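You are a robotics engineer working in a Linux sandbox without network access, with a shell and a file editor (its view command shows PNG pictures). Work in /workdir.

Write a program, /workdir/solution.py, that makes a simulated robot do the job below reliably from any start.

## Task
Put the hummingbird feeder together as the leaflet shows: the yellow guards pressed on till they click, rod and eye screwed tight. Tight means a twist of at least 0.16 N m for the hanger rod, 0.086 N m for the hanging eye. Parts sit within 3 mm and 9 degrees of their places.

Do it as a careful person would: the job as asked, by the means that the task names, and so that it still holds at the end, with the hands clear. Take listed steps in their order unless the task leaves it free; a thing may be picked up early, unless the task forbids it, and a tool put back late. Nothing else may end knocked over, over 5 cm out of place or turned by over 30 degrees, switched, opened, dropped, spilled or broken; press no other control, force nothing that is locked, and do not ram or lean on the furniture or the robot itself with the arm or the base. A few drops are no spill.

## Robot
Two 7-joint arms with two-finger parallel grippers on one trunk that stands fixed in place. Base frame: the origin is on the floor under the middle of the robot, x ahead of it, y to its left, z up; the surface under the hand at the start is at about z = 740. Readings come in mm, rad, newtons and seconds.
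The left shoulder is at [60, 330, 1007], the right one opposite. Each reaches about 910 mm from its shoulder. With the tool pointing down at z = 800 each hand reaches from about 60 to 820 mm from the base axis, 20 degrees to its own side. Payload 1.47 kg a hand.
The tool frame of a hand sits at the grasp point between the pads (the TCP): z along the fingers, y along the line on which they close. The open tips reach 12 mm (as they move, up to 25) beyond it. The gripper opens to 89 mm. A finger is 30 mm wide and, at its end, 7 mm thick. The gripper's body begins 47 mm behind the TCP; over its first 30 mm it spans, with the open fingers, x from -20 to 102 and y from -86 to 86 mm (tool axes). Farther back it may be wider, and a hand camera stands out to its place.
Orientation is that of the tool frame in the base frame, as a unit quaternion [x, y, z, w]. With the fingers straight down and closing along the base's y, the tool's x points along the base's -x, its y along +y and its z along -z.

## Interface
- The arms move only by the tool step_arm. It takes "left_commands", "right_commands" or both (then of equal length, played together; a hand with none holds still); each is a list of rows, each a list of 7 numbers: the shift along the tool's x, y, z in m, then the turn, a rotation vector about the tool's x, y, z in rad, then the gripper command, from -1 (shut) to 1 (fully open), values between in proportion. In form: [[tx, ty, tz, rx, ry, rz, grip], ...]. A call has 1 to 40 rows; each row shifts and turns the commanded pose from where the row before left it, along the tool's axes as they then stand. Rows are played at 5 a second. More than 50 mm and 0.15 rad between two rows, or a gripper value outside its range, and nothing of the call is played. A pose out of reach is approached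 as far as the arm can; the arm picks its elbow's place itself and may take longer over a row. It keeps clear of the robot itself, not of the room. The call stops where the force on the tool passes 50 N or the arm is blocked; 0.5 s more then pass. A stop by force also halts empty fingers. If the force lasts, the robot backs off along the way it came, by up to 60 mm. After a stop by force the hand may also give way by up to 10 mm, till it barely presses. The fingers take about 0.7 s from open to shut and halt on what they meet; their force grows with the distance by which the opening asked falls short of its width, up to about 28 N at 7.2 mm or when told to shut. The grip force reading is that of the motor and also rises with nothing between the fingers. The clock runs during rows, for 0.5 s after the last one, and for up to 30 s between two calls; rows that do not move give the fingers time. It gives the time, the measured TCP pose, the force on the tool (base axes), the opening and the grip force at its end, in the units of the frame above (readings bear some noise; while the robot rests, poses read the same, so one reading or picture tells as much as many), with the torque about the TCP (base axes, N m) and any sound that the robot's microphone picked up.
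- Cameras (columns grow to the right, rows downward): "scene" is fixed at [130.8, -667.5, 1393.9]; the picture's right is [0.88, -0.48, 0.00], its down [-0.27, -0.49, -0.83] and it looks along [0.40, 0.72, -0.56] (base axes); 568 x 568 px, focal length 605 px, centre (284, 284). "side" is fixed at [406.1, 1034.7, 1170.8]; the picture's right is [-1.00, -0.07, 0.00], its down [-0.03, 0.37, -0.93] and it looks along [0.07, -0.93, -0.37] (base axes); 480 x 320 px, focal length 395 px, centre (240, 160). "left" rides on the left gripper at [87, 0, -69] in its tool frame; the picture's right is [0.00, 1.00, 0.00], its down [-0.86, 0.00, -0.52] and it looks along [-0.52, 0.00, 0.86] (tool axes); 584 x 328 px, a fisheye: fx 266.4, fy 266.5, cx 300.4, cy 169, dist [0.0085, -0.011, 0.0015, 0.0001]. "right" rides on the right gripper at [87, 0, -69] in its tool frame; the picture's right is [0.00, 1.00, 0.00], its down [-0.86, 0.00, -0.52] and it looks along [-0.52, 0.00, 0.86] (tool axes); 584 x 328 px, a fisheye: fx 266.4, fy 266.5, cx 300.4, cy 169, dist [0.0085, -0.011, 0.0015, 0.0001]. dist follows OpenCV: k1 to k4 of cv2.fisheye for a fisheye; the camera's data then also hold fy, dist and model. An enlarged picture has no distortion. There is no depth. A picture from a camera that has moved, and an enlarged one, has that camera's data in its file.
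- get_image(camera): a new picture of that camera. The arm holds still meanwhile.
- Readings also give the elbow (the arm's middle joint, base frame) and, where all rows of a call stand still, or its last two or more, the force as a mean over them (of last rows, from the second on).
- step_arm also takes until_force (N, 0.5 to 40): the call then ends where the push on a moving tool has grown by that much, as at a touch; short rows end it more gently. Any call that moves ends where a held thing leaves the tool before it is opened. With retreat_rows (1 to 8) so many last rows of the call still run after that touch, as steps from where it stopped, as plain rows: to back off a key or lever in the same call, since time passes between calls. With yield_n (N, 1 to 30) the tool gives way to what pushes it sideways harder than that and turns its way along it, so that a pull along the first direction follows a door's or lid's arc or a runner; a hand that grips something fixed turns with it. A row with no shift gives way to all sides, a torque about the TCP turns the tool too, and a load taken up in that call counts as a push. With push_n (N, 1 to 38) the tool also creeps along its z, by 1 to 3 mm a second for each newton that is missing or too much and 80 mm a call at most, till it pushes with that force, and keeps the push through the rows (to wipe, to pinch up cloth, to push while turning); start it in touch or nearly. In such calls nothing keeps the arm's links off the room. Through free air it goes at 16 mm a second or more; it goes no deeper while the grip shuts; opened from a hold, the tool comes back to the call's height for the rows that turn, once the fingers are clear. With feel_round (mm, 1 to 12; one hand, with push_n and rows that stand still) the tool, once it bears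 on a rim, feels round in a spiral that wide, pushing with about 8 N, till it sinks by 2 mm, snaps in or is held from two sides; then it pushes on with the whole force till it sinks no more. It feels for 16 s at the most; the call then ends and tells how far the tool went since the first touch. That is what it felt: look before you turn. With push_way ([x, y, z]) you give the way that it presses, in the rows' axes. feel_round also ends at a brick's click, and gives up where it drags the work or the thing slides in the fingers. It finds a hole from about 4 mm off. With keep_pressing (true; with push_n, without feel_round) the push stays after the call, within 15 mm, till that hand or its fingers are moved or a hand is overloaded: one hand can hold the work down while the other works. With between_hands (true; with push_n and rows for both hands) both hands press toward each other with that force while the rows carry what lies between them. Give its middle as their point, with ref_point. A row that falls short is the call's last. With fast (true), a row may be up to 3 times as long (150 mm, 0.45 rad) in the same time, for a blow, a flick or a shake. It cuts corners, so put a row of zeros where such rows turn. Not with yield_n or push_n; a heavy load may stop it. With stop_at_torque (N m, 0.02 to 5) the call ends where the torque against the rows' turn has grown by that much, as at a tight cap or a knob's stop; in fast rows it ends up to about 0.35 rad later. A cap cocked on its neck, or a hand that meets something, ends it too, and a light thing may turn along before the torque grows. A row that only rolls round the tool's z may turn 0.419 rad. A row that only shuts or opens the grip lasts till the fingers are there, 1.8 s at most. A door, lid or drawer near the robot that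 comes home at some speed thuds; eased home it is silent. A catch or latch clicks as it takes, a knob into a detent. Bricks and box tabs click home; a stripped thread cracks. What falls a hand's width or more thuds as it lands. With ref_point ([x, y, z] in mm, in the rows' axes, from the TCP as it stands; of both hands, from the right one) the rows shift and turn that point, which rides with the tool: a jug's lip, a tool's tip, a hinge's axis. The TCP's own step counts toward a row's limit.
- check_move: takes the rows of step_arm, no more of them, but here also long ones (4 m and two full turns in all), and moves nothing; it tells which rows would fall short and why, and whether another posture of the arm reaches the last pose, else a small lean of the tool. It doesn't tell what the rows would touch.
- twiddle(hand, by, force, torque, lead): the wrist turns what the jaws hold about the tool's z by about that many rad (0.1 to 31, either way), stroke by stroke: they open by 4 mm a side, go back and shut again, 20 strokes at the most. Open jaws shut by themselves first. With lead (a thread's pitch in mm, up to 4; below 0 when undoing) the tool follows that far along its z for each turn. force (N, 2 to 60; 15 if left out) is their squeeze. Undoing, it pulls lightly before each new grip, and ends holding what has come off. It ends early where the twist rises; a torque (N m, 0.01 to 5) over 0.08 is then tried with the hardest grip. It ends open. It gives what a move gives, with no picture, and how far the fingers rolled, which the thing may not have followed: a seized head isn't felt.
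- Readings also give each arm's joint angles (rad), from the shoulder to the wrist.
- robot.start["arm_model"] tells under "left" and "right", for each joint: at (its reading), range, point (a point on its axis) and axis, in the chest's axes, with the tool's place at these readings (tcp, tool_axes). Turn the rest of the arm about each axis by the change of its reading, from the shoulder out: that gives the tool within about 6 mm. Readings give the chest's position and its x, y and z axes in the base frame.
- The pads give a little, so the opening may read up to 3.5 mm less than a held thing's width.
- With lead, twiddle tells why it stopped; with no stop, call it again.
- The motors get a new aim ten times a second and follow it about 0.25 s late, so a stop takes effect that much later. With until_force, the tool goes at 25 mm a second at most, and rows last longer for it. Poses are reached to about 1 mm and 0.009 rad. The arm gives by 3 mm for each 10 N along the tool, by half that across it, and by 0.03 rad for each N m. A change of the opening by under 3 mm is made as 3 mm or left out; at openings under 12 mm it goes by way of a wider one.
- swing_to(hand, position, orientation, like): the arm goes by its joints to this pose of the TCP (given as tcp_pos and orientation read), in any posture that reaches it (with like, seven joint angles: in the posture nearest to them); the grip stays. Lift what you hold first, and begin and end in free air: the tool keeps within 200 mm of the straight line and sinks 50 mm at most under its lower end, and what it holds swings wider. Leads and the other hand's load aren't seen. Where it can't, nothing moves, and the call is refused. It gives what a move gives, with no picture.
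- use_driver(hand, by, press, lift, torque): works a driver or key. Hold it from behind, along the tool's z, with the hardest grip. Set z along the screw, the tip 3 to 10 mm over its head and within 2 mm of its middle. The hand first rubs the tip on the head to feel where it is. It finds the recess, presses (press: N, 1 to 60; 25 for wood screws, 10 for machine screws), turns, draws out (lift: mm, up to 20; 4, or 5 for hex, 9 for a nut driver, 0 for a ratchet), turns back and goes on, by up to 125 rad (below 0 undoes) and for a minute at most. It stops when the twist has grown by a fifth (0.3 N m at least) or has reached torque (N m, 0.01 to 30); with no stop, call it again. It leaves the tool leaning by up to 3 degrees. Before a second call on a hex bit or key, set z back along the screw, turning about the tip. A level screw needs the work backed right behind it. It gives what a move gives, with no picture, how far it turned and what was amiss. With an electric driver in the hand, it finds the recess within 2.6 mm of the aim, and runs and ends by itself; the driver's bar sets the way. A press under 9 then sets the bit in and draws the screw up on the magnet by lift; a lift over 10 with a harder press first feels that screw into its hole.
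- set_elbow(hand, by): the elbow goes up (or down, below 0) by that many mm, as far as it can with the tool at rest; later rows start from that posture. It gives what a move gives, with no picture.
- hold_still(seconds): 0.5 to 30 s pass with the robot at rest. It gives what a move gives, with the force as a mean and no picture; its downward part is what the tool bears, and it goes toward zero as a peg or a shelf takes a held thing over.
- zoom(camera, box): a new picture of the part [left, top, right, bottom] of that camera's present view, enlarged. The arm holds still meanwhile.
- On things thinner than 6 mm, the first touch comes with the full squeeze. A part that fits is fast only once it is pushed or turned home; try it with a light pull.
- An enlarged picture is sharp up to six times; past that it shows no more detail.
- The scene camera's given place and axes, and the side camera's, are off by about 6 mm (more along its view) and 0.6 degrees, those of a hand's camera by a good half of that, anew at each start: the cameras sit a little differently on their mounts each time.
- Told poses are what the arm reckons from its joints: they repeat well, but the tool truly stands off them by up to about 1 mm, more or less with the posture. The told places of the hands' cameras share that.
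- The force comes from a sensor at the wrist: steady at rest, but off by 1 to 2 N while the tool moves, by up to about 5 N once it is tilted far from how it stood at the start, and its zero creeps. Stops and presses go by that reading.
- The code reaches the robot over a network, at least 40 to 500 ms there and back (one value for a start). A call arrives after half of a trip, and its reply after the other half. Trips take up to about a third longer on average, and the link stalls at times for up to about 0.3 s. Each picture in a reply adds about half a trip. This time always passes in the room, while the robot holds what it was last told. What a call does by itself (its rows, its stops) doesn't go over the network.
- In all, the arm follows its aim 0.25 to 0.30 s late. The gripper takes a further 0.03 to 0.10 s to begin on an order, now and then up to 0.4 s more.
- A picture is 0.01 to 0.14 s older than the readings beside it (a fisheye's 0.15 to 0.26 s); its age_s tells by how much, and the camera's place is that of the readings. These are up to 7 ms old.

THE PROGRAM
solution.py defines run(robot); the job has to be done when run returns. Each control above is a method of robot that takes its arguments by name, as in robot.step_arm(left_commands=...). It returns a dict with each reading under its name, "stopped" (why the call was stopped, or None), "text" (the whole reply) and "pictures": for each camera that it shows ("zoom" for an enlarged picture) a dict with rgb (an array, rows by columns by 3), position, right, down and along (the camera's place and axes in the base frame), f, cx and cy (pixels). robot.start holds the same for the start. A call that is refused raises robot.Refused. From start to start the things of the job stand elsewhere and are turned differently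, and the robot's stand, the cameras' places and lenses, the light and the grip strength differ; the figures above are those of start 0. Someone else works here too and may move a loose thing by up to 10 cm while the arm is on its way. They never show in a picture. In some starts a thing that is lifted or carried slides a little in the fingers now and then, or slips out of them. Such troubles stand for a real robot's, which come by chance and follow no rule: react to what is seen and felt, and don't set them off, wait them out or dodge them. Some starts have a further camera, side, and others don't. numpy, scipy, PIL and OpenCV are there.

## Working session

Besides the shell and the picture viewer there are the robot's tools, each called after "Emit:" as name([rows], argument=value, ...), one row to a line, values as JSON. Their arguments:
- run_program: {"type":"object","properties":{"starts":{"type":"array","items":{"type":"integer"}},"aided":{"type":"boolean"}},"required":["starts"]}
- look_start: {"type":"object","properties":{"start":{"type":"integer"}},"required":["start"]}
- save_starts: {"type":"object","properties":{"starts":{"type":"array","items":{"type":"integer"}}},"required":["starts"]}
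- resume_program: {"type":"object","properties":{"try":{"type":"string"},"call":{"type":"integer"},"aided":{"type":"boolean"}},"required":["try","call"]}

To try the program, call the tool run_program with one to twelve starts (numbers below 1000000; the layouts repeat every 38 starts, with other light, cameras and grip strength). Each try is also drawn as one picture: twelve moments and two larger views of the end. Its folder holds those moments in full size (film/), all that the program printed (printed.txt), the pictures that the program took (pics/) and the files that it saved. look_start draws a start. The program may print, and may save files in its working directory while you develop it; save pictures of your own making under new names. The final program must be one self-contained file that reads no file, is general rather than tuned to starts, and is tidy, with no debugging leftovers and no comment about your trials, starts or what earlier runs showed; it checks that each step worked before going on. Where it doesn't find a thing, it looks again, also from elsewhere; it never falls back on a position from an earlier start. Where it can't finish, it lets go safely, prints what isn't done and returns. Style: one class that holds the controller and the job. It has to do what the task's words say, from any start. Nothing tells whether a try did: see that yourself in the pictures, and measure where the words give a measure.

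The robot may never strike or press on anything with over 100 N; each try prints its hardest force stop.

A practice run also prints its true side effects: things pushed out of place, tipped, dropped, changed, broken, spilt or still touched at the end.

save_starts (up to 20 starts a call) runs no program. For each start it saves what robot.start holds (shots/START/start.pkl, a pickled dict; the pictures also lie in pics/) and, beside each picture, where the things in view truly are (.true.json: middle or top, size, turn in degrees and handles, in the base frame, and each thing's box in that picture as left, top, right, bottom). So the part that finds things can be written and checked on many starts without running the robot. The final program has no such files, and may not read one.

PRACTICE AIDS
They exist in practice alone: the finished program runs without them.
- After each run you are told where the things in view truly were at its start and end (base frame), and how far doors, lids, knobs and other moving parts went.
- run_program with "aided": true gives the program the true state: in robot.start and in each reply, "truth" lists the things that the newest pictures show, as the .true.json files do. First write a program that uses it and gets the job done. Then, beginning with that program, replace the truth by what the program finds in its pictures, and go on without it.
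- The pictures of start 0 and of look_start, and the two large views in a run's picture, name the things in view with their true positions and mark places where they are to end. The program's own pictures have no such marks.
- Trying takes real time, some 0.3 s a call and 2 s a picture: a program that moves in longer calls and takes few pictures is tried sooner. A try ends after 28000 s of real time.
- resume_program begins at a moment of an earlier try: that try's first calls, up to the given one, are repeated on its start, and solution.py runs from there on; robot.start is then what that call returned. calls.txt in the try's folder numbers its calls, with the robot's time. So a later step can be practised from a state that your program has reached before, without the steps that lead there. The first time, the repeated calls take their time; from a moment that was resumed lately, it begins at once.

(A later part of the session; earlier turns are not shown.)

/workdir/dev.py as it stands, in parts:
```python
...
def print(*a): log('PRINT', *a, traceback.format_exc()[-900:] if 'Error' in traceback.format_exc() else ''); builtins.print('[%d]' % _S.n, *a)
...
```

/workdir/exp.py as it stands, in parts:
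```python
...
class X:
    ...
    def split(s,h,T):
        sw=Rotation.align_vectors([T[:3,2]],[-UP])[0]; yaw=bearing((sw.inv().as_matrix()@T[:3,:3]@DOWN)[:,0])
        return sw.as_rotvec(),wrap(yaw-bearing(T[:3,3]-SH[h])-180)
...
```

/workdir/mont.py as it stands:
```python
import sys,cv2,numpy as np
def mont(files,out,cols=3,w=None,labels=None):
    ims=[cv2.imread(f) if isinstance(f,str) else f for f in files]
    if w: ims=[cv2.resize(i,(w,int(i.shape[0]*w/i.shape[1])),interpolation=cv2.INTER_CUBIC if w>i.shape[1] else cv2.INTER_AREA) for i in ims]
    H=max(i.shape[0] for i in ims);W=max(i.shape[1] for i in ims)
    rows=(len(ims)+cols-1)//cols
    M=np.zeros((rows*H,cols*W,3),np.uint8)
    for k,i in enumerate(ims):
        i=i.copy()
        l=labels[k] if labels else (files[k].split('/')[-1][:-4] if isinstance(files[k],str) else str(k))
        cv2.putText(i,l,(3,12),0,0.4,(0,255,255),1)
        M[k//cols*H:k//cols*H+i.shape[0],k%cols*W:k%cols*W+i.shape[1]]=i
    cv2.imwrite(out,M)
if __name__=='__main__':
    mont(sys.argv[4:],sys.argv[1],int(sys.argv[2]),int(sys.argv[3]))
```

Emit:
run_program(starts=[380,388,390,391,393,394,395,396,397,398,399,416], aided=false)

```text
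start 380: the program ran to its end; ended at 1296 s after 885 calls; force stops 0; side effects: none; picture: runs/032_start380/film.png
truly, at the start (base frame, mm): feeder basin middle [615.0, 76.0, 780.0], turned 96.0 degrees; feeder cover middle [636.0, 305.0, 758.0], turned 159.0 degrees; port flower middle [520.0, -67.0, 751.0], turned -20.0 degrees; feeder perch middle [467.0, 519.0, 753.0], turned 20.0 degrees; port flower middle [647.0, -190.0, 751.0], turned -33.0 degrees; feeder perch middle [460.0, 151.0, 753.0], turned -132.0 degrees; port flower middle [745.0, 6.0, 751.0], turned -46.0 degrees; feeder perch middle [460.0, 349.0, 753.0], turned -88.0 degrees; port flower middle [667.0, -330.0, 751.0], turned -156.0 degrees; feeder perch middle [598.0, 468.0, 753.0], turned 142.0 degrees; ant moat middle [455.0, -222.0, 758.0], turned -100.0 degrees; bee guard middle [783.0, 145.0, 753.0], turned 19.0 degrees; bee guard middle [435.0, 10.0, 753.0], turned -48.0 degrees; bee guard middle [654.0, -71.0, 753.0], turned 92.0 degrees; bee guard middle [767.0, -188.0, 753.0], turned 157.0 degrees; hanger rod middle [530.0, -210.0, 810.0], turned 0.0 degrees
truly, at the end (base frame, mm): feeder basin middle [554.0, 4.0, 780.0], turned 88.0 degrees; feeder cover middle [553.0, 4.0, 794.0], turned 129.0 degrees; port flower middle [582.0, -32.0, 791.0], turned -50.0 degrees; feeder perch middle [610.0, -67.0, 794.0], turned -53.0 degrees; port flower middle [589.0, 34.0, 791.0], turned 11.0 degrees; feeder perch middle [496.0, 75.0, 794.0], turned 130.0 degrees; port flower middle [523.0, 40.0, 791.0], turned -51.0 degrees; feeder perch middle [623.0, 62.0, 794.0], turned 39.0 degrees; port flower middle [517.0, -26.0, 791.0], turned -109.0 degrees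; feeder perch middle [482.0, -53.0, 794.0], turned -141.0 degrees; ant moat middle [553.0, 4.0, 909.0], turned -105.0 degrees; bee guard middle [523.0, 41.0, 804.0], turned -16.0 degrees; bee guard middle [589.0, 34.0, 804.0], turned 172.0 degrees; bee guard middle [516.0, -25.0, 804.0], turned 161.0 degrees; bee guard middle [583.0, -32.0, 804.0], turned 16.0 degrees; hanger rod middle [554.0, 4.0, 867.0], turned 119.0 degrees
Setback: the perch sits badly in the fingers.
The feeder is put together.

start 388: the program ran to its end; ended at 1484 s after 844 calls; force stops 0; side effects: none; picture: runs/032_start388/film.png
truly, at the start (base frame, mm): feeder basin middle [605.0, 30.0, 780.0], turned -90.0 degrees; feeder cover middle [595.0, 251.0, 758.0], turned 101.0 degrees; port flower middle [475.0, -15.0, 751.0], turned 170.0 degrees; feeder perch middle [370.0, 156.0, 753.0], turned -51.0 degrees; port flower middle [525.0, -239.0, 751.0], turned -1.0 degrees; feeder perch middle [544.0, 429.0, 753.0], turned -98.0 degrees; port flower middle [704.0, -362.0, 751.0], turned 114.0 degrees; feeder perch middle [425.0, 332.0, 753.0], turned -163.0 degrees; port flower middle [480.0, -321.0, 751.0], turned 19.0 degrees; feeder perch middle [565.0, -110.0, 753.0], turned -138.0 degrees; ant moat middle [714.0, -177.0, 758.0], turned 143.0 degrees; bee guard middle [415.0, -61.0, 753.0], turned 21.0 degrees; bee guard middle [396.0, 93.0, 753.0], turned 97.0 degrees; bee guard middle [759.0, -96.0, 753.0], turned 9.0 degrees; bee guard middle [665.0, -310.0, 753.0], turned 34.0 degrees; hanger rod middle [480.0, -260.0, 810.0], turned 0.0 degrees
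truly, at the end (base frame, mm): feeder basin middle [527.0, 26.0, 780.0], turned -105.0 degrees; feeder cover middle [527.0, 26.0, 794.0], turned 33.0 degrees; port flower middle [502.0, 66.0, 791.0], turned 123.0 degrees; feeder perch middle [603.0, 76.0, 794.0], turned 33.0 degrees; port flower middle [552.0, -13.0, 791.0], turned -57.0 degrees; feeder perch middle [576.0, -50.0, 794.0], turned -57.0 degrees; port flower middle [487.0, 1.0, 791.0], turned 63.0 degrees; feeder perch middle [478.0, 103.0, 794.0], turned 123.0 degrees; port flower middle [566.0, 51.0, 791.0], turned -177.0 degrees; feeder perch middle [450.0, -22.0, 794.0], turned -147.0 degrees; ant moat middle [527.0, 26.0, 909.0], turned 107.0 degrees; bee guard middle [487.0, 1.0, 804.0], turned 23.0 degrees; bee guard middle [501.0, 66.0, 804.0], turned 100.0 degrees; bee guard middle [552.0, -13.0, 804.0], turned 167.0 degrees; bee guard middle [566.0, 51.0, 804.0], turned 67.0 degrees; hanger rod middle [527.0, 26.0, 866.0], turned 113.0 degrees
The feeder is put together.

start 390: the program ran to its end; ended at 1522 s after 880 calls; force stops 0; side effects: none; picture: runs/032_start390/film.png
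truly, at the start (base frame, mm): feeder basin middle [605.0, -20.0, 780.0], turned -90.0 degrees; feeder cover middle [674.0, 214.0, 758.0], turned -178.0 degrees; port flower middle [646.0, -441.0, 751.0], turned -117.0 degrees; feeder perch middle [362.0, 99.0, 753.0], turned 179.0 degrees; port flower middle [570.0, -272.0, 751.0], turned -84.0 degrees; feeder perch middle [370.0, 261.0, 753.0], turned -61.0 degrees; port flower middle [407.0, -279.0, 751.0], turned 179.0 degrees; feeder perch middle [417.0, 183.0, 753.0], turned -1.0 degrees; port flower middle [480.0, -263.0, 751.0], turned -84.0 degrees; feeder perch middle [436.0, 28.0, 753.0], turned -161.0 degrees; ant moat middle [475.0, -413.0, 758.0], turned 81.0 degrees; bee guard middle [739.0, -153.0, 753.0], turned 100.0 degrees; bee guard middle [722.0, -324.0, 753.0], turned -56.0 degrees; bee guard middle [434.0, -50.0, 753.0], turned 115.0 degrees; bee guard middle [375.0, -235.0, 753.0], turned -132.0 degrees; hanger rod middle [480.0, -310.0, 810.0], turned 0.0 degrees
truly, at the end (base frame, mm): feeder basin middle [554.0, 1.0, 780.0], turned -58.0 degrees; feeder cover middle [553.0, 2.0, 794.0], turned 120.0 degrees; port flower middle [513.0, -21.0, 791.0], turned -61.0 degrees; feeder perch middle [508.0, 81.0, 794.0], turned 120.0 degrees; port flower middle [593.0, 25.0, 791.0], turned -60.0 degrees; feeder perch middle [474.0, -43.0, 794.0], turned -150.0 degrees; port flower middle [576.0, -39.0, 791.0], turned 120.0 degrees; feeder perch middle [632.0, 47.0, 794.0], turned 30.0 degrees; port flower middle [530.0, 42.0, 791.0], turned 180.0 degrees; feeder perch middle [599.0, -77.0, 794.0], turned -60.0 degrees; ant moat middle [554.0, 1.0, 909.0], turned 112.0 degrees; bee guard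 middle [512.0, -22.0, 804.0], turned 40.0 degrees; bee guard middle [594.0, 25.0, 804.0], turned 35.0 degrees; bee guard middle [530.0, 43.0, 804.0], turned -156.0 degrees; bee guard middle [576.0, -39.0, 804.0], turned 167.0 degrees; hanger rod middle [554.0, 1.0, 866.0], turned 108.0 degrees
Setback: the fingers did not close on the basin.
The feeder is put together.

start 391: the program ran to its end; ended at 1387 s after 929 calls; force stops 0; side effects: none; picture: runs/032_start391/film.png
truly, at the start (base frame, mm): feeder basin middle [760.0, -75.0, 780.0], turned 77.0 degrees; feeder cover middle [676.0, 298.0, 758.0], turned 4.0 degrees; port flower middle [699.0, -226.0, 751.0], turned 80.0 degrees; feeder perch middle [525.0, 316.0, 753.0], turned 123.0 degrees; port flower middle [647.0, -464.0, 751.0], turned -119.0 degrees; feeder perch middle [604.0, -60.0, 753.0], turned -57.0 degrees; port flower middle [523.0, -163.0, 751.0], turned 111.0 degrees; feeder perch middle [462.0, -44.0, 753.0], turned -177.0 degrees; port flower middle [848.0, -229.0, 751.0], turned -139.0 degrees; feeder perch middle [506.0, 244.0, 753.0], turned 9.0 degrees; ant moat middle [736.0, -358.0, 758.0], turned -71.0 degrees; bee guard middle [540.0, -18.0, 753.0], turned -107.0 degrees; bee guard middle [457.0, -208.0, 753.0], turned 34.0 degrees; bee guard middle [732.0, -500.0, 753.0], turned -176.0 degrees; bee guard middle [542.0, -331.0, 753.0], turned 78.0 degrees; hanger rod middle [580.0, -360.0, 810.0], turned 0.0 degrees
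truly, at the end (base frame, mm): feeder basin middle [536.0, -33.0, 780.0], turned 90.0 degrees; feeder cover middle [535.0, -33.0, 794.0], turned -48.0 degrees; port flower middle [570.0, -2.0, 791.0], turned 132.0 degrees; feeder perch middle [474.0, 34.0, 794.0], turned 132.0 degrees; port flower middle [501.0, -64.0, 791.0], turned -48.0 degrees; feeder perch middle [596.0, -101.0, 794.0], turned -49.0 degrees; port flower middle [504.0, 1.0, 791.0], turned 12.0 degrees; feeder perch middle [467.0, -93.0, 794.0], turned -139.0 degrees; port flower middle [566.0, -67.0, 791.0], turned -108.0 degrees; feeder perch middle [603.0, 28.0, 794.0], turned 41.0 degrees; ant moat middle [535.0, -33.0, 909.0], turned -35.0 degrees; bee guard middle [567.0, -68.0, 804.0], turned -178.0 degrees; bee guard middle [500.0, -64.0, 804.0], turned 46.0 degrees; bee guard middle [504.0, 2.0, 804.0], turned 171.0 degrees; bee guard middle [570.0, -1.0, 804.0], turned -3.0 degrees; hanger rod middle [536.0, -33.0, 866.0], turned 126.0 degrees
Setback: something lies where the basin is to go.
The feeder is put together.

start 393: the program ran to its end; ended at 1552 s after 964 calls; force stops 0; side effects: none; picture: runs/032_start393/film.png
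truly, at the start (base frame, mm): feeder basin middle [705.0, -70.0, 780.0], turned -90.0 degrees; feeder cover middle [738.0, 254.0, 758.0], turned 175.0 degrees; port flower middle [825.0, -217.0, 751.0], turned 47.0 degrees; feeder perch middle [739.0, 65.0, 753.0], turned -108.0 degrees; port flower middle [518.0, -133.0, 751.0], turned -138.0 degrees; feeder perch middle [573.0, 357.0, 753.0], turned -170.0 degrees; port flower middle [757.0, -262.0, 751.0], turned -75.0 degrees; feeder perch middle [591.0, 145.0, 753.0], turned -10.0 degrees; port flower middle [620.0, -473.0, 751.0], turned 89.0 degrees; feeder perch middle [465.0, 50.0, 753.0], turned 13.0 degrees; ant moat middle [540.0, -54.0, 758.0], turned -164.0 degrees; bee guard middle [554.0, 42.0, 753.0], turned 178.0 degrees; bee guard middle [483.0, -38.0, 753.0], turned -5.0 degrees; bee guard middle [590.0, 6.0, 753.0], turned 118.0 degrees; bee guard middle [720.0, -484.0, 753.0], turned -158.0 degrees; hanger rod middle [580.0, -360.0, 810.0], turned 0.0 degrees
truly, at the end (base frame, mm): feeder basin middle [544.0, 5.0, 780.0], turned -25.0 degrees; feeder cover middle [544.0, 5.0, 794.0], turned 121.0 degrees; port flower middle [584.0, 29.0, 791.0], turned 61.0 degrees; feeder perch middle [622.0, 52.0, 794.0], turned 31.0 degrees; port flower middle [519.0, 45.0, 791.0], turned 121.0 degrees; feeder perch middle [466.0, -41.0, 794.0], turned -149.0 degrees; port flower middle [568.0, -35.0, 791.0], turned -119.0 degrees; feeder perch middle [590.0, -73.0, 794.0], turned -59.0 degrees; port flower middle [504.0, -19.0, 791.0], turned 121.0 degrees; feeder perch middle [497.0, 83.0, 794.0], turned 122.0 degrees; ant moat middle [544.0, 5.0, 909.0], turned -136.0 degrees; bee guard middle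 [520.0, 46.0, 804.0], turned 173.0 degrees; bee guard middle [504.0, -19.0, 804.0], turned -30.0 degrees; bee guard middle [568.0, -35.0, 804.0], turned 73.0 degrees; bee guard middle [584.0, 29.0, 804.0], turned -96.0 degrees; hanger rod middle [544.0, 5.0, 866.0], turned 170.0 degrees
Setback: the basin is not where it was.
Setback: the rod sits badly in the fingers.
The feeder is put together.

start 394: the program ran to its end; ended at 1354 s after 872 calls; force stops 0; side effects: none; picture: runs/032_start394/film.png
truly, at the start (base frame, mm): feeder basin middle [660.0, -53.0, 780.0], turned 28.0 degrees; feeder cover middle [639.0, 220.0, 758.0], turned 134.0 degrees; port flower middle [425.0, -439.0, 751.0], turned -96.0 degrees; feeder perch middle [367.0, 164.0, 753.0], turned 16.0 degrees; port flower middle [745.0, -248.0, 751.0], turned -21.0 degrees; feeder perch middle [363.0, 244.0, 753.0], turned -63.0 degrees; port flower middle [516.0, -432.0, 751.0], turned 34.0 degrees; feeder perch middle [456.0, 46.0, 753.0], turned 90.0 degrees; port flower middle [722.0, -365.0, 751.0], turned 14.0 degrees; feeder perch middle [544.0, -237.0, 753.0], turned -26.0 degrees; ant moat middle [456.0, -124.0, 758.0], turned 67.0 degrees; bee guard middle [365.0, -43.0, 753.0], turned 142.0 degrees; bee guard middle [611.0, -439.0, 753.0], turned 60.0 degrees; bee guard middle [608.0, -478.0, 753.0], turned -113.0 degrees; bee guard middle [582.0, -292.0, 753.0], turned -33.0 degrees; hanger rod middle [480.0, -360.0, 810.0], turned 0.0 degrees
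truly, at the end (base frame, mm): feeder basin middle [552.0, 13.0, 780.0], turned -4.0 degrees; feeder cover middle [552.0, 14.0, 794.0], turned 101.0 degrees; port flower middle [506.0, 6.0, 791.0], turned -19.0 degrees; feeder perch middle [641.0, 31.0, 794.0], turned 9.0 degrees; port flower middle [543.0, 61.0, 791.0], turned 161.0 degrees; feeder perch middle [463.0, -2.0, 794.0], turned -170.0 degrees; port flower middle [560.0, -31.0, 791.0], turned -80.0 degrees; feeder perch middle [535.0, 103.0, 794.0], turned 100.0 degrees; port flower middle [598.0, 23.0, 791.0], turned 99.0 degrees; feeder perch middle [569.0, -75.0, 794.0], turned -79.0 degrees; ant moat middle [551.0, 13.0, 909.0], turned 46.0 degrees; bee guard middle [506.0, 5.0, 804.0], turned 94.0 degrees; bee guard middle [598.0, 23.0, 804.0], turned 161.0 degrees; bee guard middle [543.0, 60.0, 804.0], turned -163.0 degrees; bee guard middle [561.0, -32.0, 804.0], turned -53.0 degrees; hanger rod middle [552.0, 13.0, 867.0], turned 89.0 degrees
The feeder is put together.

start 395: the program ran to its end; ended at 1348 s after 910 calls; force stops 0; side effects: none; picture: runs/032_start395/film.png
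truly, at the start (base frame, mm): feeder basin middle [570.0, 3.0, 780.0], turned 178.0 degrees; feeder cover middle [652.0, 248.0, 758.0], turned 89.0 degrees; port flower middle [750.0, -271.0, 751.0], turned 145.0 degrees; feeder perch middle [413.0, 430.0, 753.0], turned 137.0 degrees; port flower middle [523.0, -318.0, 751.0], turned 137.0 degrees; feeder perch middle [509.0, 439.0, 753.0], turned 61.0 degrees; port flower middle [645.0, -291.0, 751.0], turned -175.0 degrees; feeder perch middle [710.0, 88.0, 753.0], turned -149.0 degrees; port flower middle [699.0, -157.0, 751.0], turned 51.0 degrees; feeder perch middle [425.0, 9.0, 753.0], turned -18.0 degrees; ant moat middle [392.0, -160.0, 758.0], turned 125.0 degrees; bee guard middle [399.0, 104.0, 753.0], turned 128.0 degrees; bee guard middle [472.0, -120.0, 753.0], turned -81.0 degrees; bee guard middle [718.0, 4.0, 753.0], turned -178.0 degrees; bee guard middle [621.0, -343.0, 753.0], turned 54.0 degrees; hanger rod middle [480.0, -260.0, 810.0], turned 0.0 degrees
truly, at the end (base frame, mm): feeder basin middle [575.0, -3.0, 780.0], turned 156.0 degrees; feeder cover middle [574.0, -4.0, 794.0], turned 116.0 degrees; port flower middle [616.0, 17.0, 791.0], turned -66.0 degrees; feeder perch middle [535.0, 78.0, 794.0], turned 116.0 degrees; port flower middle [533.0, -24.0, 791.0], turned 176.0 degrees; feeder perch middle [614.0, -86.0, 794.0], turned -64.0 degrees; port flower middle [595.0, -46.0, 791.0], turned 116.0 degrees; feeder perch middle [493.0, -44.0, 794.0], turned -154.0 degrees; port flower middle [554.0, 38.0, 791.0], turned 59.0 degrees; feeder perch middle [656.0, 36.0, 794.0], turned 26.0 degrees; ant moat middle [575.0, -4.0, 909.0], turned 124.0 degrees; bee guard middle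 [554.0, 38.0, 804.0], turned 124.0 degrees; bee guard middle [532.0, -24.0, 804.0], turned -86.0 degrees; bee guard middle [617.0, 17.0, 804.0], turned -163.0 degrees; bee guard middle [595.0, -46.0, 804.0], turned 19.0 degrees; hanger rod middle [575.0, -3.0, 866.0], turned 140.0 degrees
Setback: the basin is not where it was.
Setback: the cover sits badly in the fingers.
The feeder is put together.

start 396: the program ran to its end; ended at 1425 s after 886 calls; force stops 0; side effects: none; picture: runs/032_start396/film.png
truly, at the start (base frame, mm): feeder basin middle [598.0, -38.0, 780.0], turned -90.0 degrees; feeder cover middle [703.0, 189.0, 758.0], turned 107.0 degrees; port flower middle [595.0, -171.0, 751.0], turned -121.0 degrees; feeder perch middle [542.0, 411.0, 753.0], turned 45.0 degrees; port flower middle [721.0, -247.0, 751.0], turned 48.0 degrees; feeder perch middle [401.0, 189.0, 753.0], turned 60.0 degrees; port flower middle [682.0, -352.0, 751.0], turned -24.0 degrees; feeder perch middle [473.0, 148.0, 753.0], turned -21.0 degrees; port flower middle [785.0, -203.0, 751.0], turned -103.0 degrees; feeder perch middle [464.0, -113.0, 753.0], turned 178.0 degrees; ant moat middle [690.0, -167.0, 758.0], turned -37.0 degrees; bee guard middle [418.0, -144.0, 753.0], turned 128.0 degrees; bee guard middle [793.0, -28.0, 753.0], turned -137.0 degrees; bee guard middle [509.0, -367.0, 753.0], turned 60.0 degrees; bee guard middle [437.0, -58.0, 753.0], turned -40.0 degrees; hanger rod middle [525.0, -286.0, 810.0], turned 0.0 degrees
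truly, at the end (base frame, mm): feeder basin middle [545.0, 13.0, 780.0], turned -89.0 degrees; feeder cover middle [544.0, 12.0, 794.0], turned 41.0 degrees; port flower middle [513.0, 48.0, 791.0], turned -169.0 degrees; feeder perch middle [604.0, -56.0, 794.0], turned -48.0 degrees; port flower middle [575.0, -22.0, 791.0], turned 12.0 degrees; feeder perch middle [484.0, 80.0, 794.0], turned 133.0 degrees; port flower middle [509.0, -18.0, 791.0], turned -109.0 degrees; feeder perch middle [612.0, 73.0, 794.0], turned 41.0 degrees; port flower middle [579.0, 43.0, 791.0], turned -48.0 degrees; feeder perch middle [476.0, -48.0, 794.0], turned -137.0 degrees; ant moat middle [545.0, 13.0, 909.0], turned -37.0 degrees; bee guard middle [579.0, 43.0, 804.0], turned 139.0 degrees; bee guard middle [509.0, -18.0, 804.0], turned -171.0 degrees; bee guard middle [513.0, 48.0, 804.0], turned 71.0 degrees; bee guard middle [575.0, -23.0, 804.0], turned -90.0 degrees; hanger rod middle [545.0, 13.0, 866.0], turned 120.0 degrees
Setback: the flower slipped out of the fingers.
The feeder is put together.

start 397: the program ran to its end; ended at 1405 s after 878 calls; force stops 0; side effects: none; picture: runs/032_start397/film.png
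truly, at the start (base frame, mm): feeder basin middle [606.0, -79.0, 780.0], turned -90.0 degrees; feeder cover middle [620.0, 181.0, 758.0], turned 53.0 degrees; port flower middle [562.0, -322.0, 751.0], turned 148.0 degrees; feeder perch middle [366.0, 153.0, 753.0], turned -14.0 degrees; port flower middle [575.0, -224.0, 751.0], turned -167.0 degrees; feeder perch middle [437.0, 261.0, 753.0], turned -34.0 degrees; port flower middle [660.0, -443.0, 751.0], turned -125.0 degrees; feeder perch middle [455.0, 349.0, 753.0], turned -77.0 degrees; port flower middle [435.0, -429.0, 751.0], turned -153.0 degrees; feeder perch middle [376.0, -144.0, 753.0], turned 12.0 degrees; ant moat middle [446.0, -29.0, 758.0], turned -118.0 degrees; bee guard middle [580.0, -448.0, 753.0], turned 123.0 degrees; bee guard middle [724.0, -321.0, 753.0], turned 7.0 degrees; bee guard middle [503.0, -418.0, 753.0], turned -86.0 degrees; bee guard middle [402.0, -220.0, 753.0], turned -4.0 degrees; hanger rod middle [482.0, -369.0, 810.0], turned 0.0 degrees
truly, at the end (base frame, mm): feeder basin middle [544.0, 8.0, 780.0], turned -94.0 degrees; feeder cover middle [544.0, 8.0, 794.0], turned 36.0 degrees; port flower middle [581.0, 36.0, 791.0], turned -174.0 degrees; feeder perch middle [617.0, 63.0, 794.0], turned 38.0 degrees; port flower middle [516.0, 46.0, 791.0], turned -174.0 degrees; feeder perch middle [471.0, -45.0, 794.0], turned -144.0 degrees; port flower middle [507.0, -19.0, 791.0], turned -53.0 degrees; feeder perch middle [490.0, 82.0, 794.0], turned 126.0 degrees; port flower middle [572.0, -29.0, 791.0], turned -174.0 degrees; feeder perch middle [598.0, -65.0, 794.0], turned -52.0 degrees; ant moat middle [544.0, 8.0, 909.0], turned -164.0 degrees; bee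 guard middle [516.0, 46.0, 804.0], turned 160.0 degrees; bee guard middle [572.0, -29.0, 804.0], turned -107.0 degrees; bee guard middle [582.0, 36.0, 804.0], turned -19.0 degrees; bee guard middle [506.0, -19.0, 804.0], turned 2.0 degrees; hanger rod middle [544.0, 8.0, 866.0], turned 145.0 degrees
The feeder is put together.

start 398: the program ran to its end; ended at 1670 s after 888 calls; force stops 0; side effects: none; picture: runs/032_start398/film.png
truly, at the start (base frame, mm): feeder basin middle [555.0, -20.0, 780.0], turned -90.0 degrees; feeder cover middle [575.0, 221.0, 758.0], turned -152.0 degrees; port flower middle [533.0, -397.0, 751.0], turned 33.0 degrees; feeder perch middle [478.0, 406.0, 753.0], turned 39.0 degrees; port flower middle [659.0, -376.0, 751.0], turned 30.0 degrees; feeder perch middle [365.0, 395.0, 753.0], turned 134.0 degrees; port flower middle [599.0, -349.0, 751.0], turned 71.0 degrees; feeder perch middle [422.0, -10.0, 753.0], turned 31.0 degrees; port flower middle [689.0, -243.0, 751.0], turned 116.0 degrees; feeder perch middle [682.0, -67.0, 753.0], turned 140.0 degrees; ant moat middle [378.0, -94.0, 758.0], turned -116.0 degrees; bee guard middle [403.0, -200.0, 753.0], turned 165.0 degrees; bee guard middle [498.0, -197.0, 753.0], turned 177.0 degrees; bee guard middle [443.0, -354.0, 753.0], turned 138.0 degrees; bee guard middle [352.0, -229.0, 753.0], turned -116.0 degrees; hanger rod middle [430.0, -310.0, 810.0], turned 0.0 degrees
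truly, at the end (base frame, mm): feeder basin middle [556.0, 16.0, 780.0], turned -88.0 degrees; feeder cover middle [555.0, 16.0, 794.0], turned -139.0 degrees; port flower middle [521.0, -15.0, 791.0], turned 73.0 degrees; feeder perch middle [487.0, -43.0, 794.0], turned -140.0 degrees; port flower middle [586.0, -19.0, 791.0], turned 71.0 degrees; feeder perch middle [496.0, 85.0, 794.0], turned 131.0 degrees; port flower middle [590.0, 47.0, 791.0], turned 131.0 degrees; feeder perch middle [624.0, 76.0, 794.0], turned 41.0 degrees; port flower middle [525.0, 51.0, 791.0], turned -49.0 degrees; feeder perch middle [616.0, -52.0, 794.0], turned -48.0 degrees; ant moat middle [556.0, 16.0, 909.0], turned -94.0 degrees; bee guard middle [587.0, -19.0, 804.0], turned 115.0 degrees; bee guard middle [520.0, -15.0, 804.0], turned -172.0 degrees; bee guard middle [524.0, 52.0, 804.0], turned 179.0 degrees; bee guard middle [591.0, 47.0, 804.0], turned -104.0 degrees; hanger rod middle [556.0, 16.0, 866.0], turned 119.0 degrees
Setback: the perch has been moved.
The feeder is put together.

start 399: the program ran to its end; ended at 1713 s after 1034 calls; force stops 0; side effects: none; picture: runs/032_start399/film.png
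truly, at the start (base frame, mm): feeder basin middle [650.0, -85.0, 780.0], turned -91.0 degrees; feeder cover middle [699.0, 220.0, 758.0], turned 166.0 degrees; port flower middle [465.0, -51.0, 751.0], turned -166.0 degrees; feeder perch middle [538.0, 321.0, 753.0], turned -131.0 degrees; port flower middle [519.0, -155.0, 751.0], turned -78.0 degrees; feeder perch middle [440.0, 92.0, 753.0], turned -8.0 degrees; port flower middle [700.0, -203.0, 751.0], turned -77.0 degrees; feeder perch middle [422.0, -142.0, 753.0], turned 78.0 degrees; port flower middle [494.0, -467.0, 751.0], turned -138.0 degrees; feeder perch middle [427.0, 201.0, 753.0], turned -71.0 degrees; ant moat middle [579.0, -475.0, 758.0], turned -19.0 degrees; bee guard middle [587.0, -343.0, 753.0], turned 70.0 degrees; bee guard middle [770.0, -496.0, 753.0], turned -169.0 degrees; bee guard middle [768.0, -128.0, 753.0], turned 61.0 degrees; bee guard middle [429.0, -321.0, 753.0], turned 47.0 degrees; hanger rod middle [522.0, -374.0, 810.0], turned -1.0 degrees
truly, at the end (base frame, mm): feeder basin middle [579.0, -4.0, 780.0], turned -90.0 degrees; feeder cover middle [579.0, -4.0, 794.0], turned 119.0 degrees; port flower middle [556.0, 36.0, 791.0], turned 118.0 degrees; feeder perch middle [499.0, -47.0, 794.0], turned -152.0 degrees; port flower middle [619.0, 18.0, 791.0], turned -60.0 degrees; feeder perch middle [659.0, 39.0, 794.0], turned 28.0 degrees; port flower middle [601.0, -45.0, 791.0], turned -122.0 degrees; feeder perch middle [622.0, -84.0, 794.0], turned -61.0 degrees; port flower middle [538.0, -26.0, 791.0], turned -122.0 degrees; feeder perch middle [535.0, 75.0, 794.0], turned 119.0 degrees; ant moat middle [580.0, -4.0, 909.0], turned 1.0 degrees; bee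 guard middle [620.0, 18.0, 804.0], turned 99.0 degrees; bee guard middle [556.0, 37.0, 804.0], turned -170.0 degrees; bee guard middle [537.0, -27.0, 804.0], turned 59.0 degrees; bee guard middle [601.0, -46.0, 804.0], turned -16.0 degrees; hanger rod middle [579.0, -4.0, 867.0], turned 105.0 degrees
Setback: the fingers did not close on the eye.
Setback: the perch sits badly in the fingers.
Setback: the perch sits badly in the fingers.
Setback: the perch slipped out of the fingers.
Setback: the perch sits badly in the fingers.
Setback: the perch sits badly in the fingers.
The feeder is put together.

start 416: the program ran to its end; ended at 1537 s after 869 calls; force stops 0; side effects: none; picture: runs/032_start416/film.png
truly, at the start (base frame, mm): feeder basin middle [645.0, 27.0, 780.0], turned -90.0 degrees; feeder cover middle [682.0, 322.0, 758.0], turned 71.0 degrees; port flower middle [610.0, -202.0, 751.0], turned 47.0 degrees; feeder perch middle [488.0, 476.0, 752.0], turned 146.0 degrees; port flower middle [799.0, -48.0, 751.0], turned 62.0 degrees; feeder perch middle [411.0, 370.0, 753.0], turned 84.0 degrees; port flower middle [408.0, -160.0, 751.0], turned 50.0 degrees; feeder perch middle [480.0, 384.0, 753.0], turned 86.0 degrees; port flower middle [663.0, -340.0, 751.0], turned 170.0 degrees; feeder perch middle [443.0, 63.0, 753.0], turned 54.0 degrees; ant moat middle [515.0, -22.0, 758.0], turned -135.0 degrees; bee guard middle [488.0, 129.0, 753.0], turned 34.0 degrees; bee guard middle [601.0, -350.0, 753.0], turned 167.0 degrees; bee guard middle [794.0, -337.0, 753.0], turned 31.0 degrees; bee guard middle [571.0, -99.0, 753.0], turned -93.0 degrees; hanger rod middle [519.0, -262.0, 810.0], turned 0.0 degrees
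truly, at the end (base frame, mm): feeder basin middle [556.0, 28.0, 780.0], turned -135.0 degrees; feeder cover middle [555.0, 29.0, 794.0], turned 4.0 degrees; port flower middle [559.0, -17.0, 791.0], turned -26.0 degrees; feeder perch middle [465.0, 24.0, 794.0], turned -177.0 degrees; port flower middle [553.0, 76.0, 791.0], turned -86.0 degrees; feeder perch middle [646.0, 36.0, 794.0], turned 6.0 degrees; port flower middle [602.0, 32.0, 791.0], turned 34.0 degrees; feeder perch middle [562.0, -61.0, 794.0], turned -87.0 degrees; port flower middle [509.0, 26.0, 791.0], turned 148.0 degrees; feeder perch middle [549.0, 120.0, 794.0], turned 95.0 degrees; ant moat middle [556.0, 28.0, 909.0], turned -155.0 degrees; bee guard middle [552.0, 76.0, 804.0], turned 8.0 degrees; bee guard middle [602.0, 32.0, 804.0], turned 171.0 degrees; bee guard middle [559.0, -18.0, 804.0], turned 110.0 degrees; bee guard middle [509.0, 26.0, 804.0], turned -29.0 degrees; hanger rod middle [556.0, 28.0, 866.0], turned 81.0 degrees
Setback: the fingers did not close on the perch.
The feeder is put together.
```

```bash
cd /workdir; diff <(python3 - <<'EOF'
import glob
print('\n\n'.join(open(f).read().rstrip('\n')+'\n' for f in sorted(glob.glob('/workdir/src_032/*.py'))),end='')
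EOF
) solution.py && echo "solution.py == tested build"; ls runs/032_start380 runs/032_start380/film; ls runs/032_start380/pics | tail -8
```

```text
solution.py == tested build
runs/032_start380:
calls.txt
film
film.png
pics
printed.txt
solution.py

runs/032_start380/film:
00_0s.png
01_48s.png
02_86s.png
03_146s.png
04_205s.png
05_322s.png
06_442s.png
07_641s.png
08_749s.png
09_931s.png
10_1092s.png
11_1296s.png
938_zoom.json
938_zoom.png
939_zoom.json
939_zoom.png
942_zoom.json
942_zoom.png
943_zoom.json
943_zoom.png
```

View /workdir/runs/032_start399/film.png

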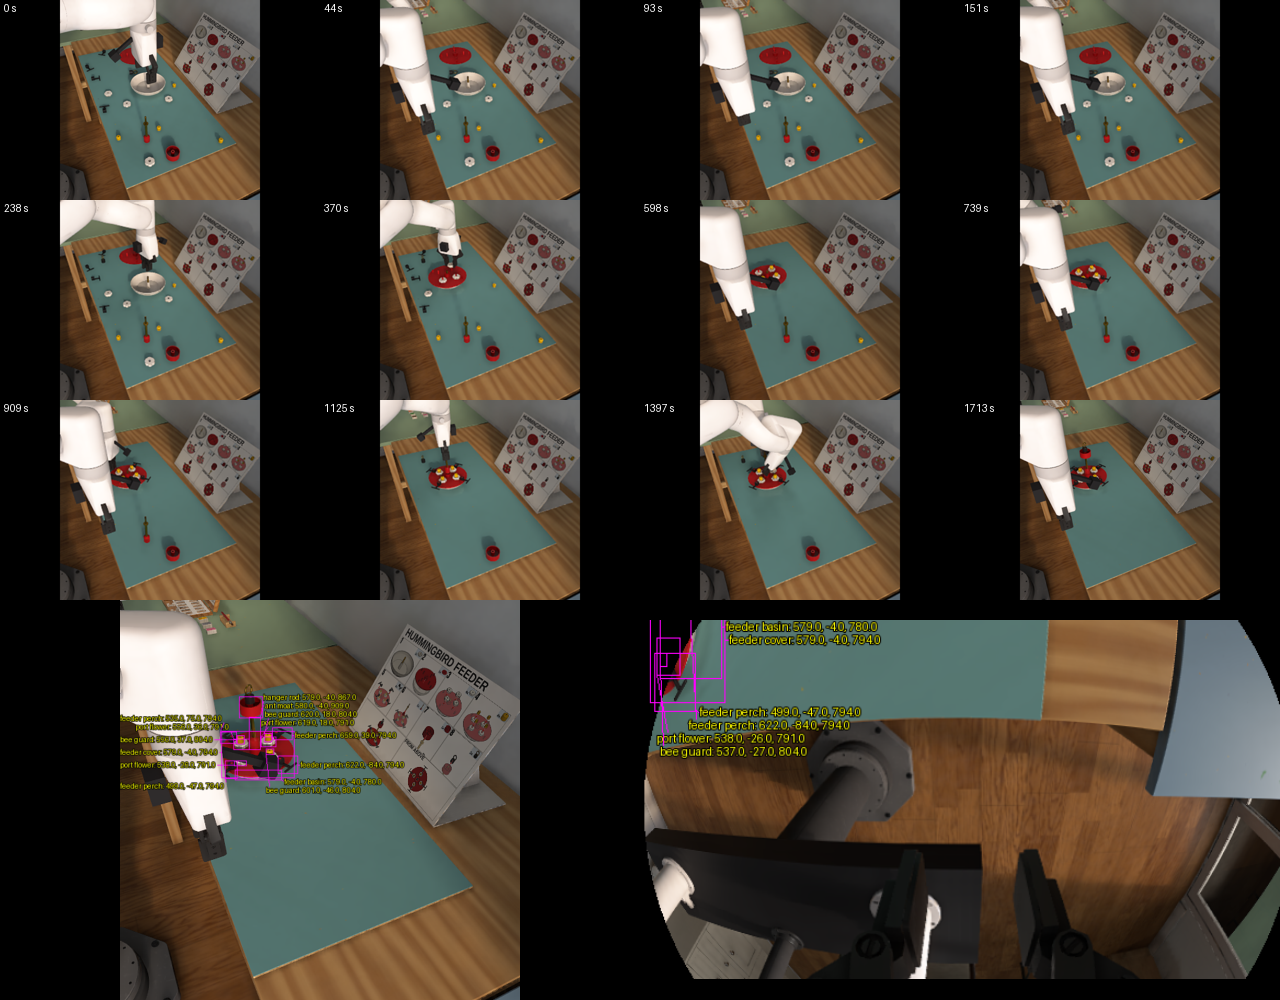

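```bash
cd /workdir; cat > /tmp/eyes.py <<'EOF'
import glob,json,re,os
import numpy as np, cv2
END={380:(554,4),388:(527,26),390:(554,1),391:(536,-33),393:(544,5),394:(552,13),395:(575,-3),396:(545,13),397:(544,8),398:(556,16),399:(579,-4),416:(556,28)}
tiles=[]
for s,(x,y) in END.items():
    js=sorted(glob.glob(f'runs/032_start{s}/pics/*_zoom.json'),key=lambda f:int(os.path.basename(f).split('_')[0]))
    for f in js[::-1]:
        d=json.load(open(f))
        if d['position'][2]>1050: break
    im=cv2.imread(f.replace('.json','.png'))
    im=cv2.resize(im,(400,int(400*im.shape[0]/im.shape[1])),interpolation=cv2.INTER_AREA)
    t=np.zeros((400,400,3),np.uint8); t[:min(400,len(im))]=im[:400]
    cv2.putText(t,str(s),(5,22),0,.7,(0,255,255),2); tiles.append(t); print(s,os.path.basename(f),len(js),np.round(d['position']))
print(d.keys())
cv2.imwrite('v/eyes032.png',np.vstack([np.hstack(tiles[i:i+4]) for i in (0,4,8)]))
EOF
python3 /tmp/eyes.py; cat lib.py | head -30
```

```text
380 925_zoom.json 189 [ 483.   64. 1081.]
388 887_zoom.json 187 [ 457.   88. 1082.]
390 924_zoom.json 185 [ 481.   62. 1081.]
391 966_zoom.json 189 [ 465.  -94. 1081.]
393 1006_zoom.json 198 [ 472.   65. 1081.]
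394 908_zoom.json 178 [ 482.   75. 1081.]
395 948_zoom.json 192 [ 502.  -63. 1081.]
396 932_zoom.json 194 [ 474.   73. 1082.]
397 919_zoom.json 189 [ 475.   69. 1079.]
398 931_zoom.json 190 [ 484.   77. 1080.]
399 1082_zoom.json 219 [ 509.  -60. 1082.]
416 911_zoom.json 186 [ 485.   88. 1081.]
dict_keys(['position', 'right', 'down', 'along', 'f', 'cx', 'cy', 'age_s'])
import glob,pickle
for f in sorted(glob.glob('/workdir/src/*.py')): exec(compile(open(f).read(),f,'exec'))
def draw(view,solids,T,gap=.8,col=(0,255,255),im=None,scale=1):
    if im is None: im=cv2.resize(view.rgb[:,:,::-1].copy(),None,fx=scale,fy=scale,interpolation=cv2.INTER_CUBIC)
    back=np.linalg.inv(T)
    p,t=visible_edges(solids,carry(back,view.T[:3,3]),gap,placed(view.screens,back))
    for u in project(view,carry(T,p)):
        u=(u+.5)*scale-.5
        if np.all(np.abs(u)<5000): cv2.circle(im,(int(round(u[0]*16)),int(round(u[1]*16))),14,col,-1,cv2.LINE_AA,4)
    return im
from mont import mont
import json,os,re
def run_views(run):
    """call number -> loader of the view (with final mounts), for a run folder"""
    d='/workdir/runs/'+run; st=pickle.load(open(sorted(glob.glob(d+'/state*.pkl'))[-1],'rb'))[1]
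    calls=[int(l.split()[0]) for l in open(d+'/calls.txt') if l.split()[-1] in('zoom','get_image')]
    files=sorted((f for f in glob.glob(d+'/pics/*.json') if not os.path.basename(f).startswith('000') and '.true' not in f),key=lambda f:int(os.path.basename(f).split('_')[0]))
    hands={};h=None
    for l in open(d+'/log.txt'):
        m=re.match(r' *(\d+) ([LR]) t',l)
        if m: hands[int(m[1])]='left' if m[2]=='L' else 'right'
    files=dict(zip(calls[::-1],files[::-1]))
    def get(n,hand=None):
        f=files[n]; p=json.load(open(f)); p['rgb']=cv2.imread(f[:-4]+'png')[:,:,::-1].copy(); p['position']=np.array(p['position'])
        hand=hand or hands[max(k for k in hands if k<n)]
        return make_view(p,p['position']-UP*st['floor'][hand],st['mount'][hand])
    return get
```

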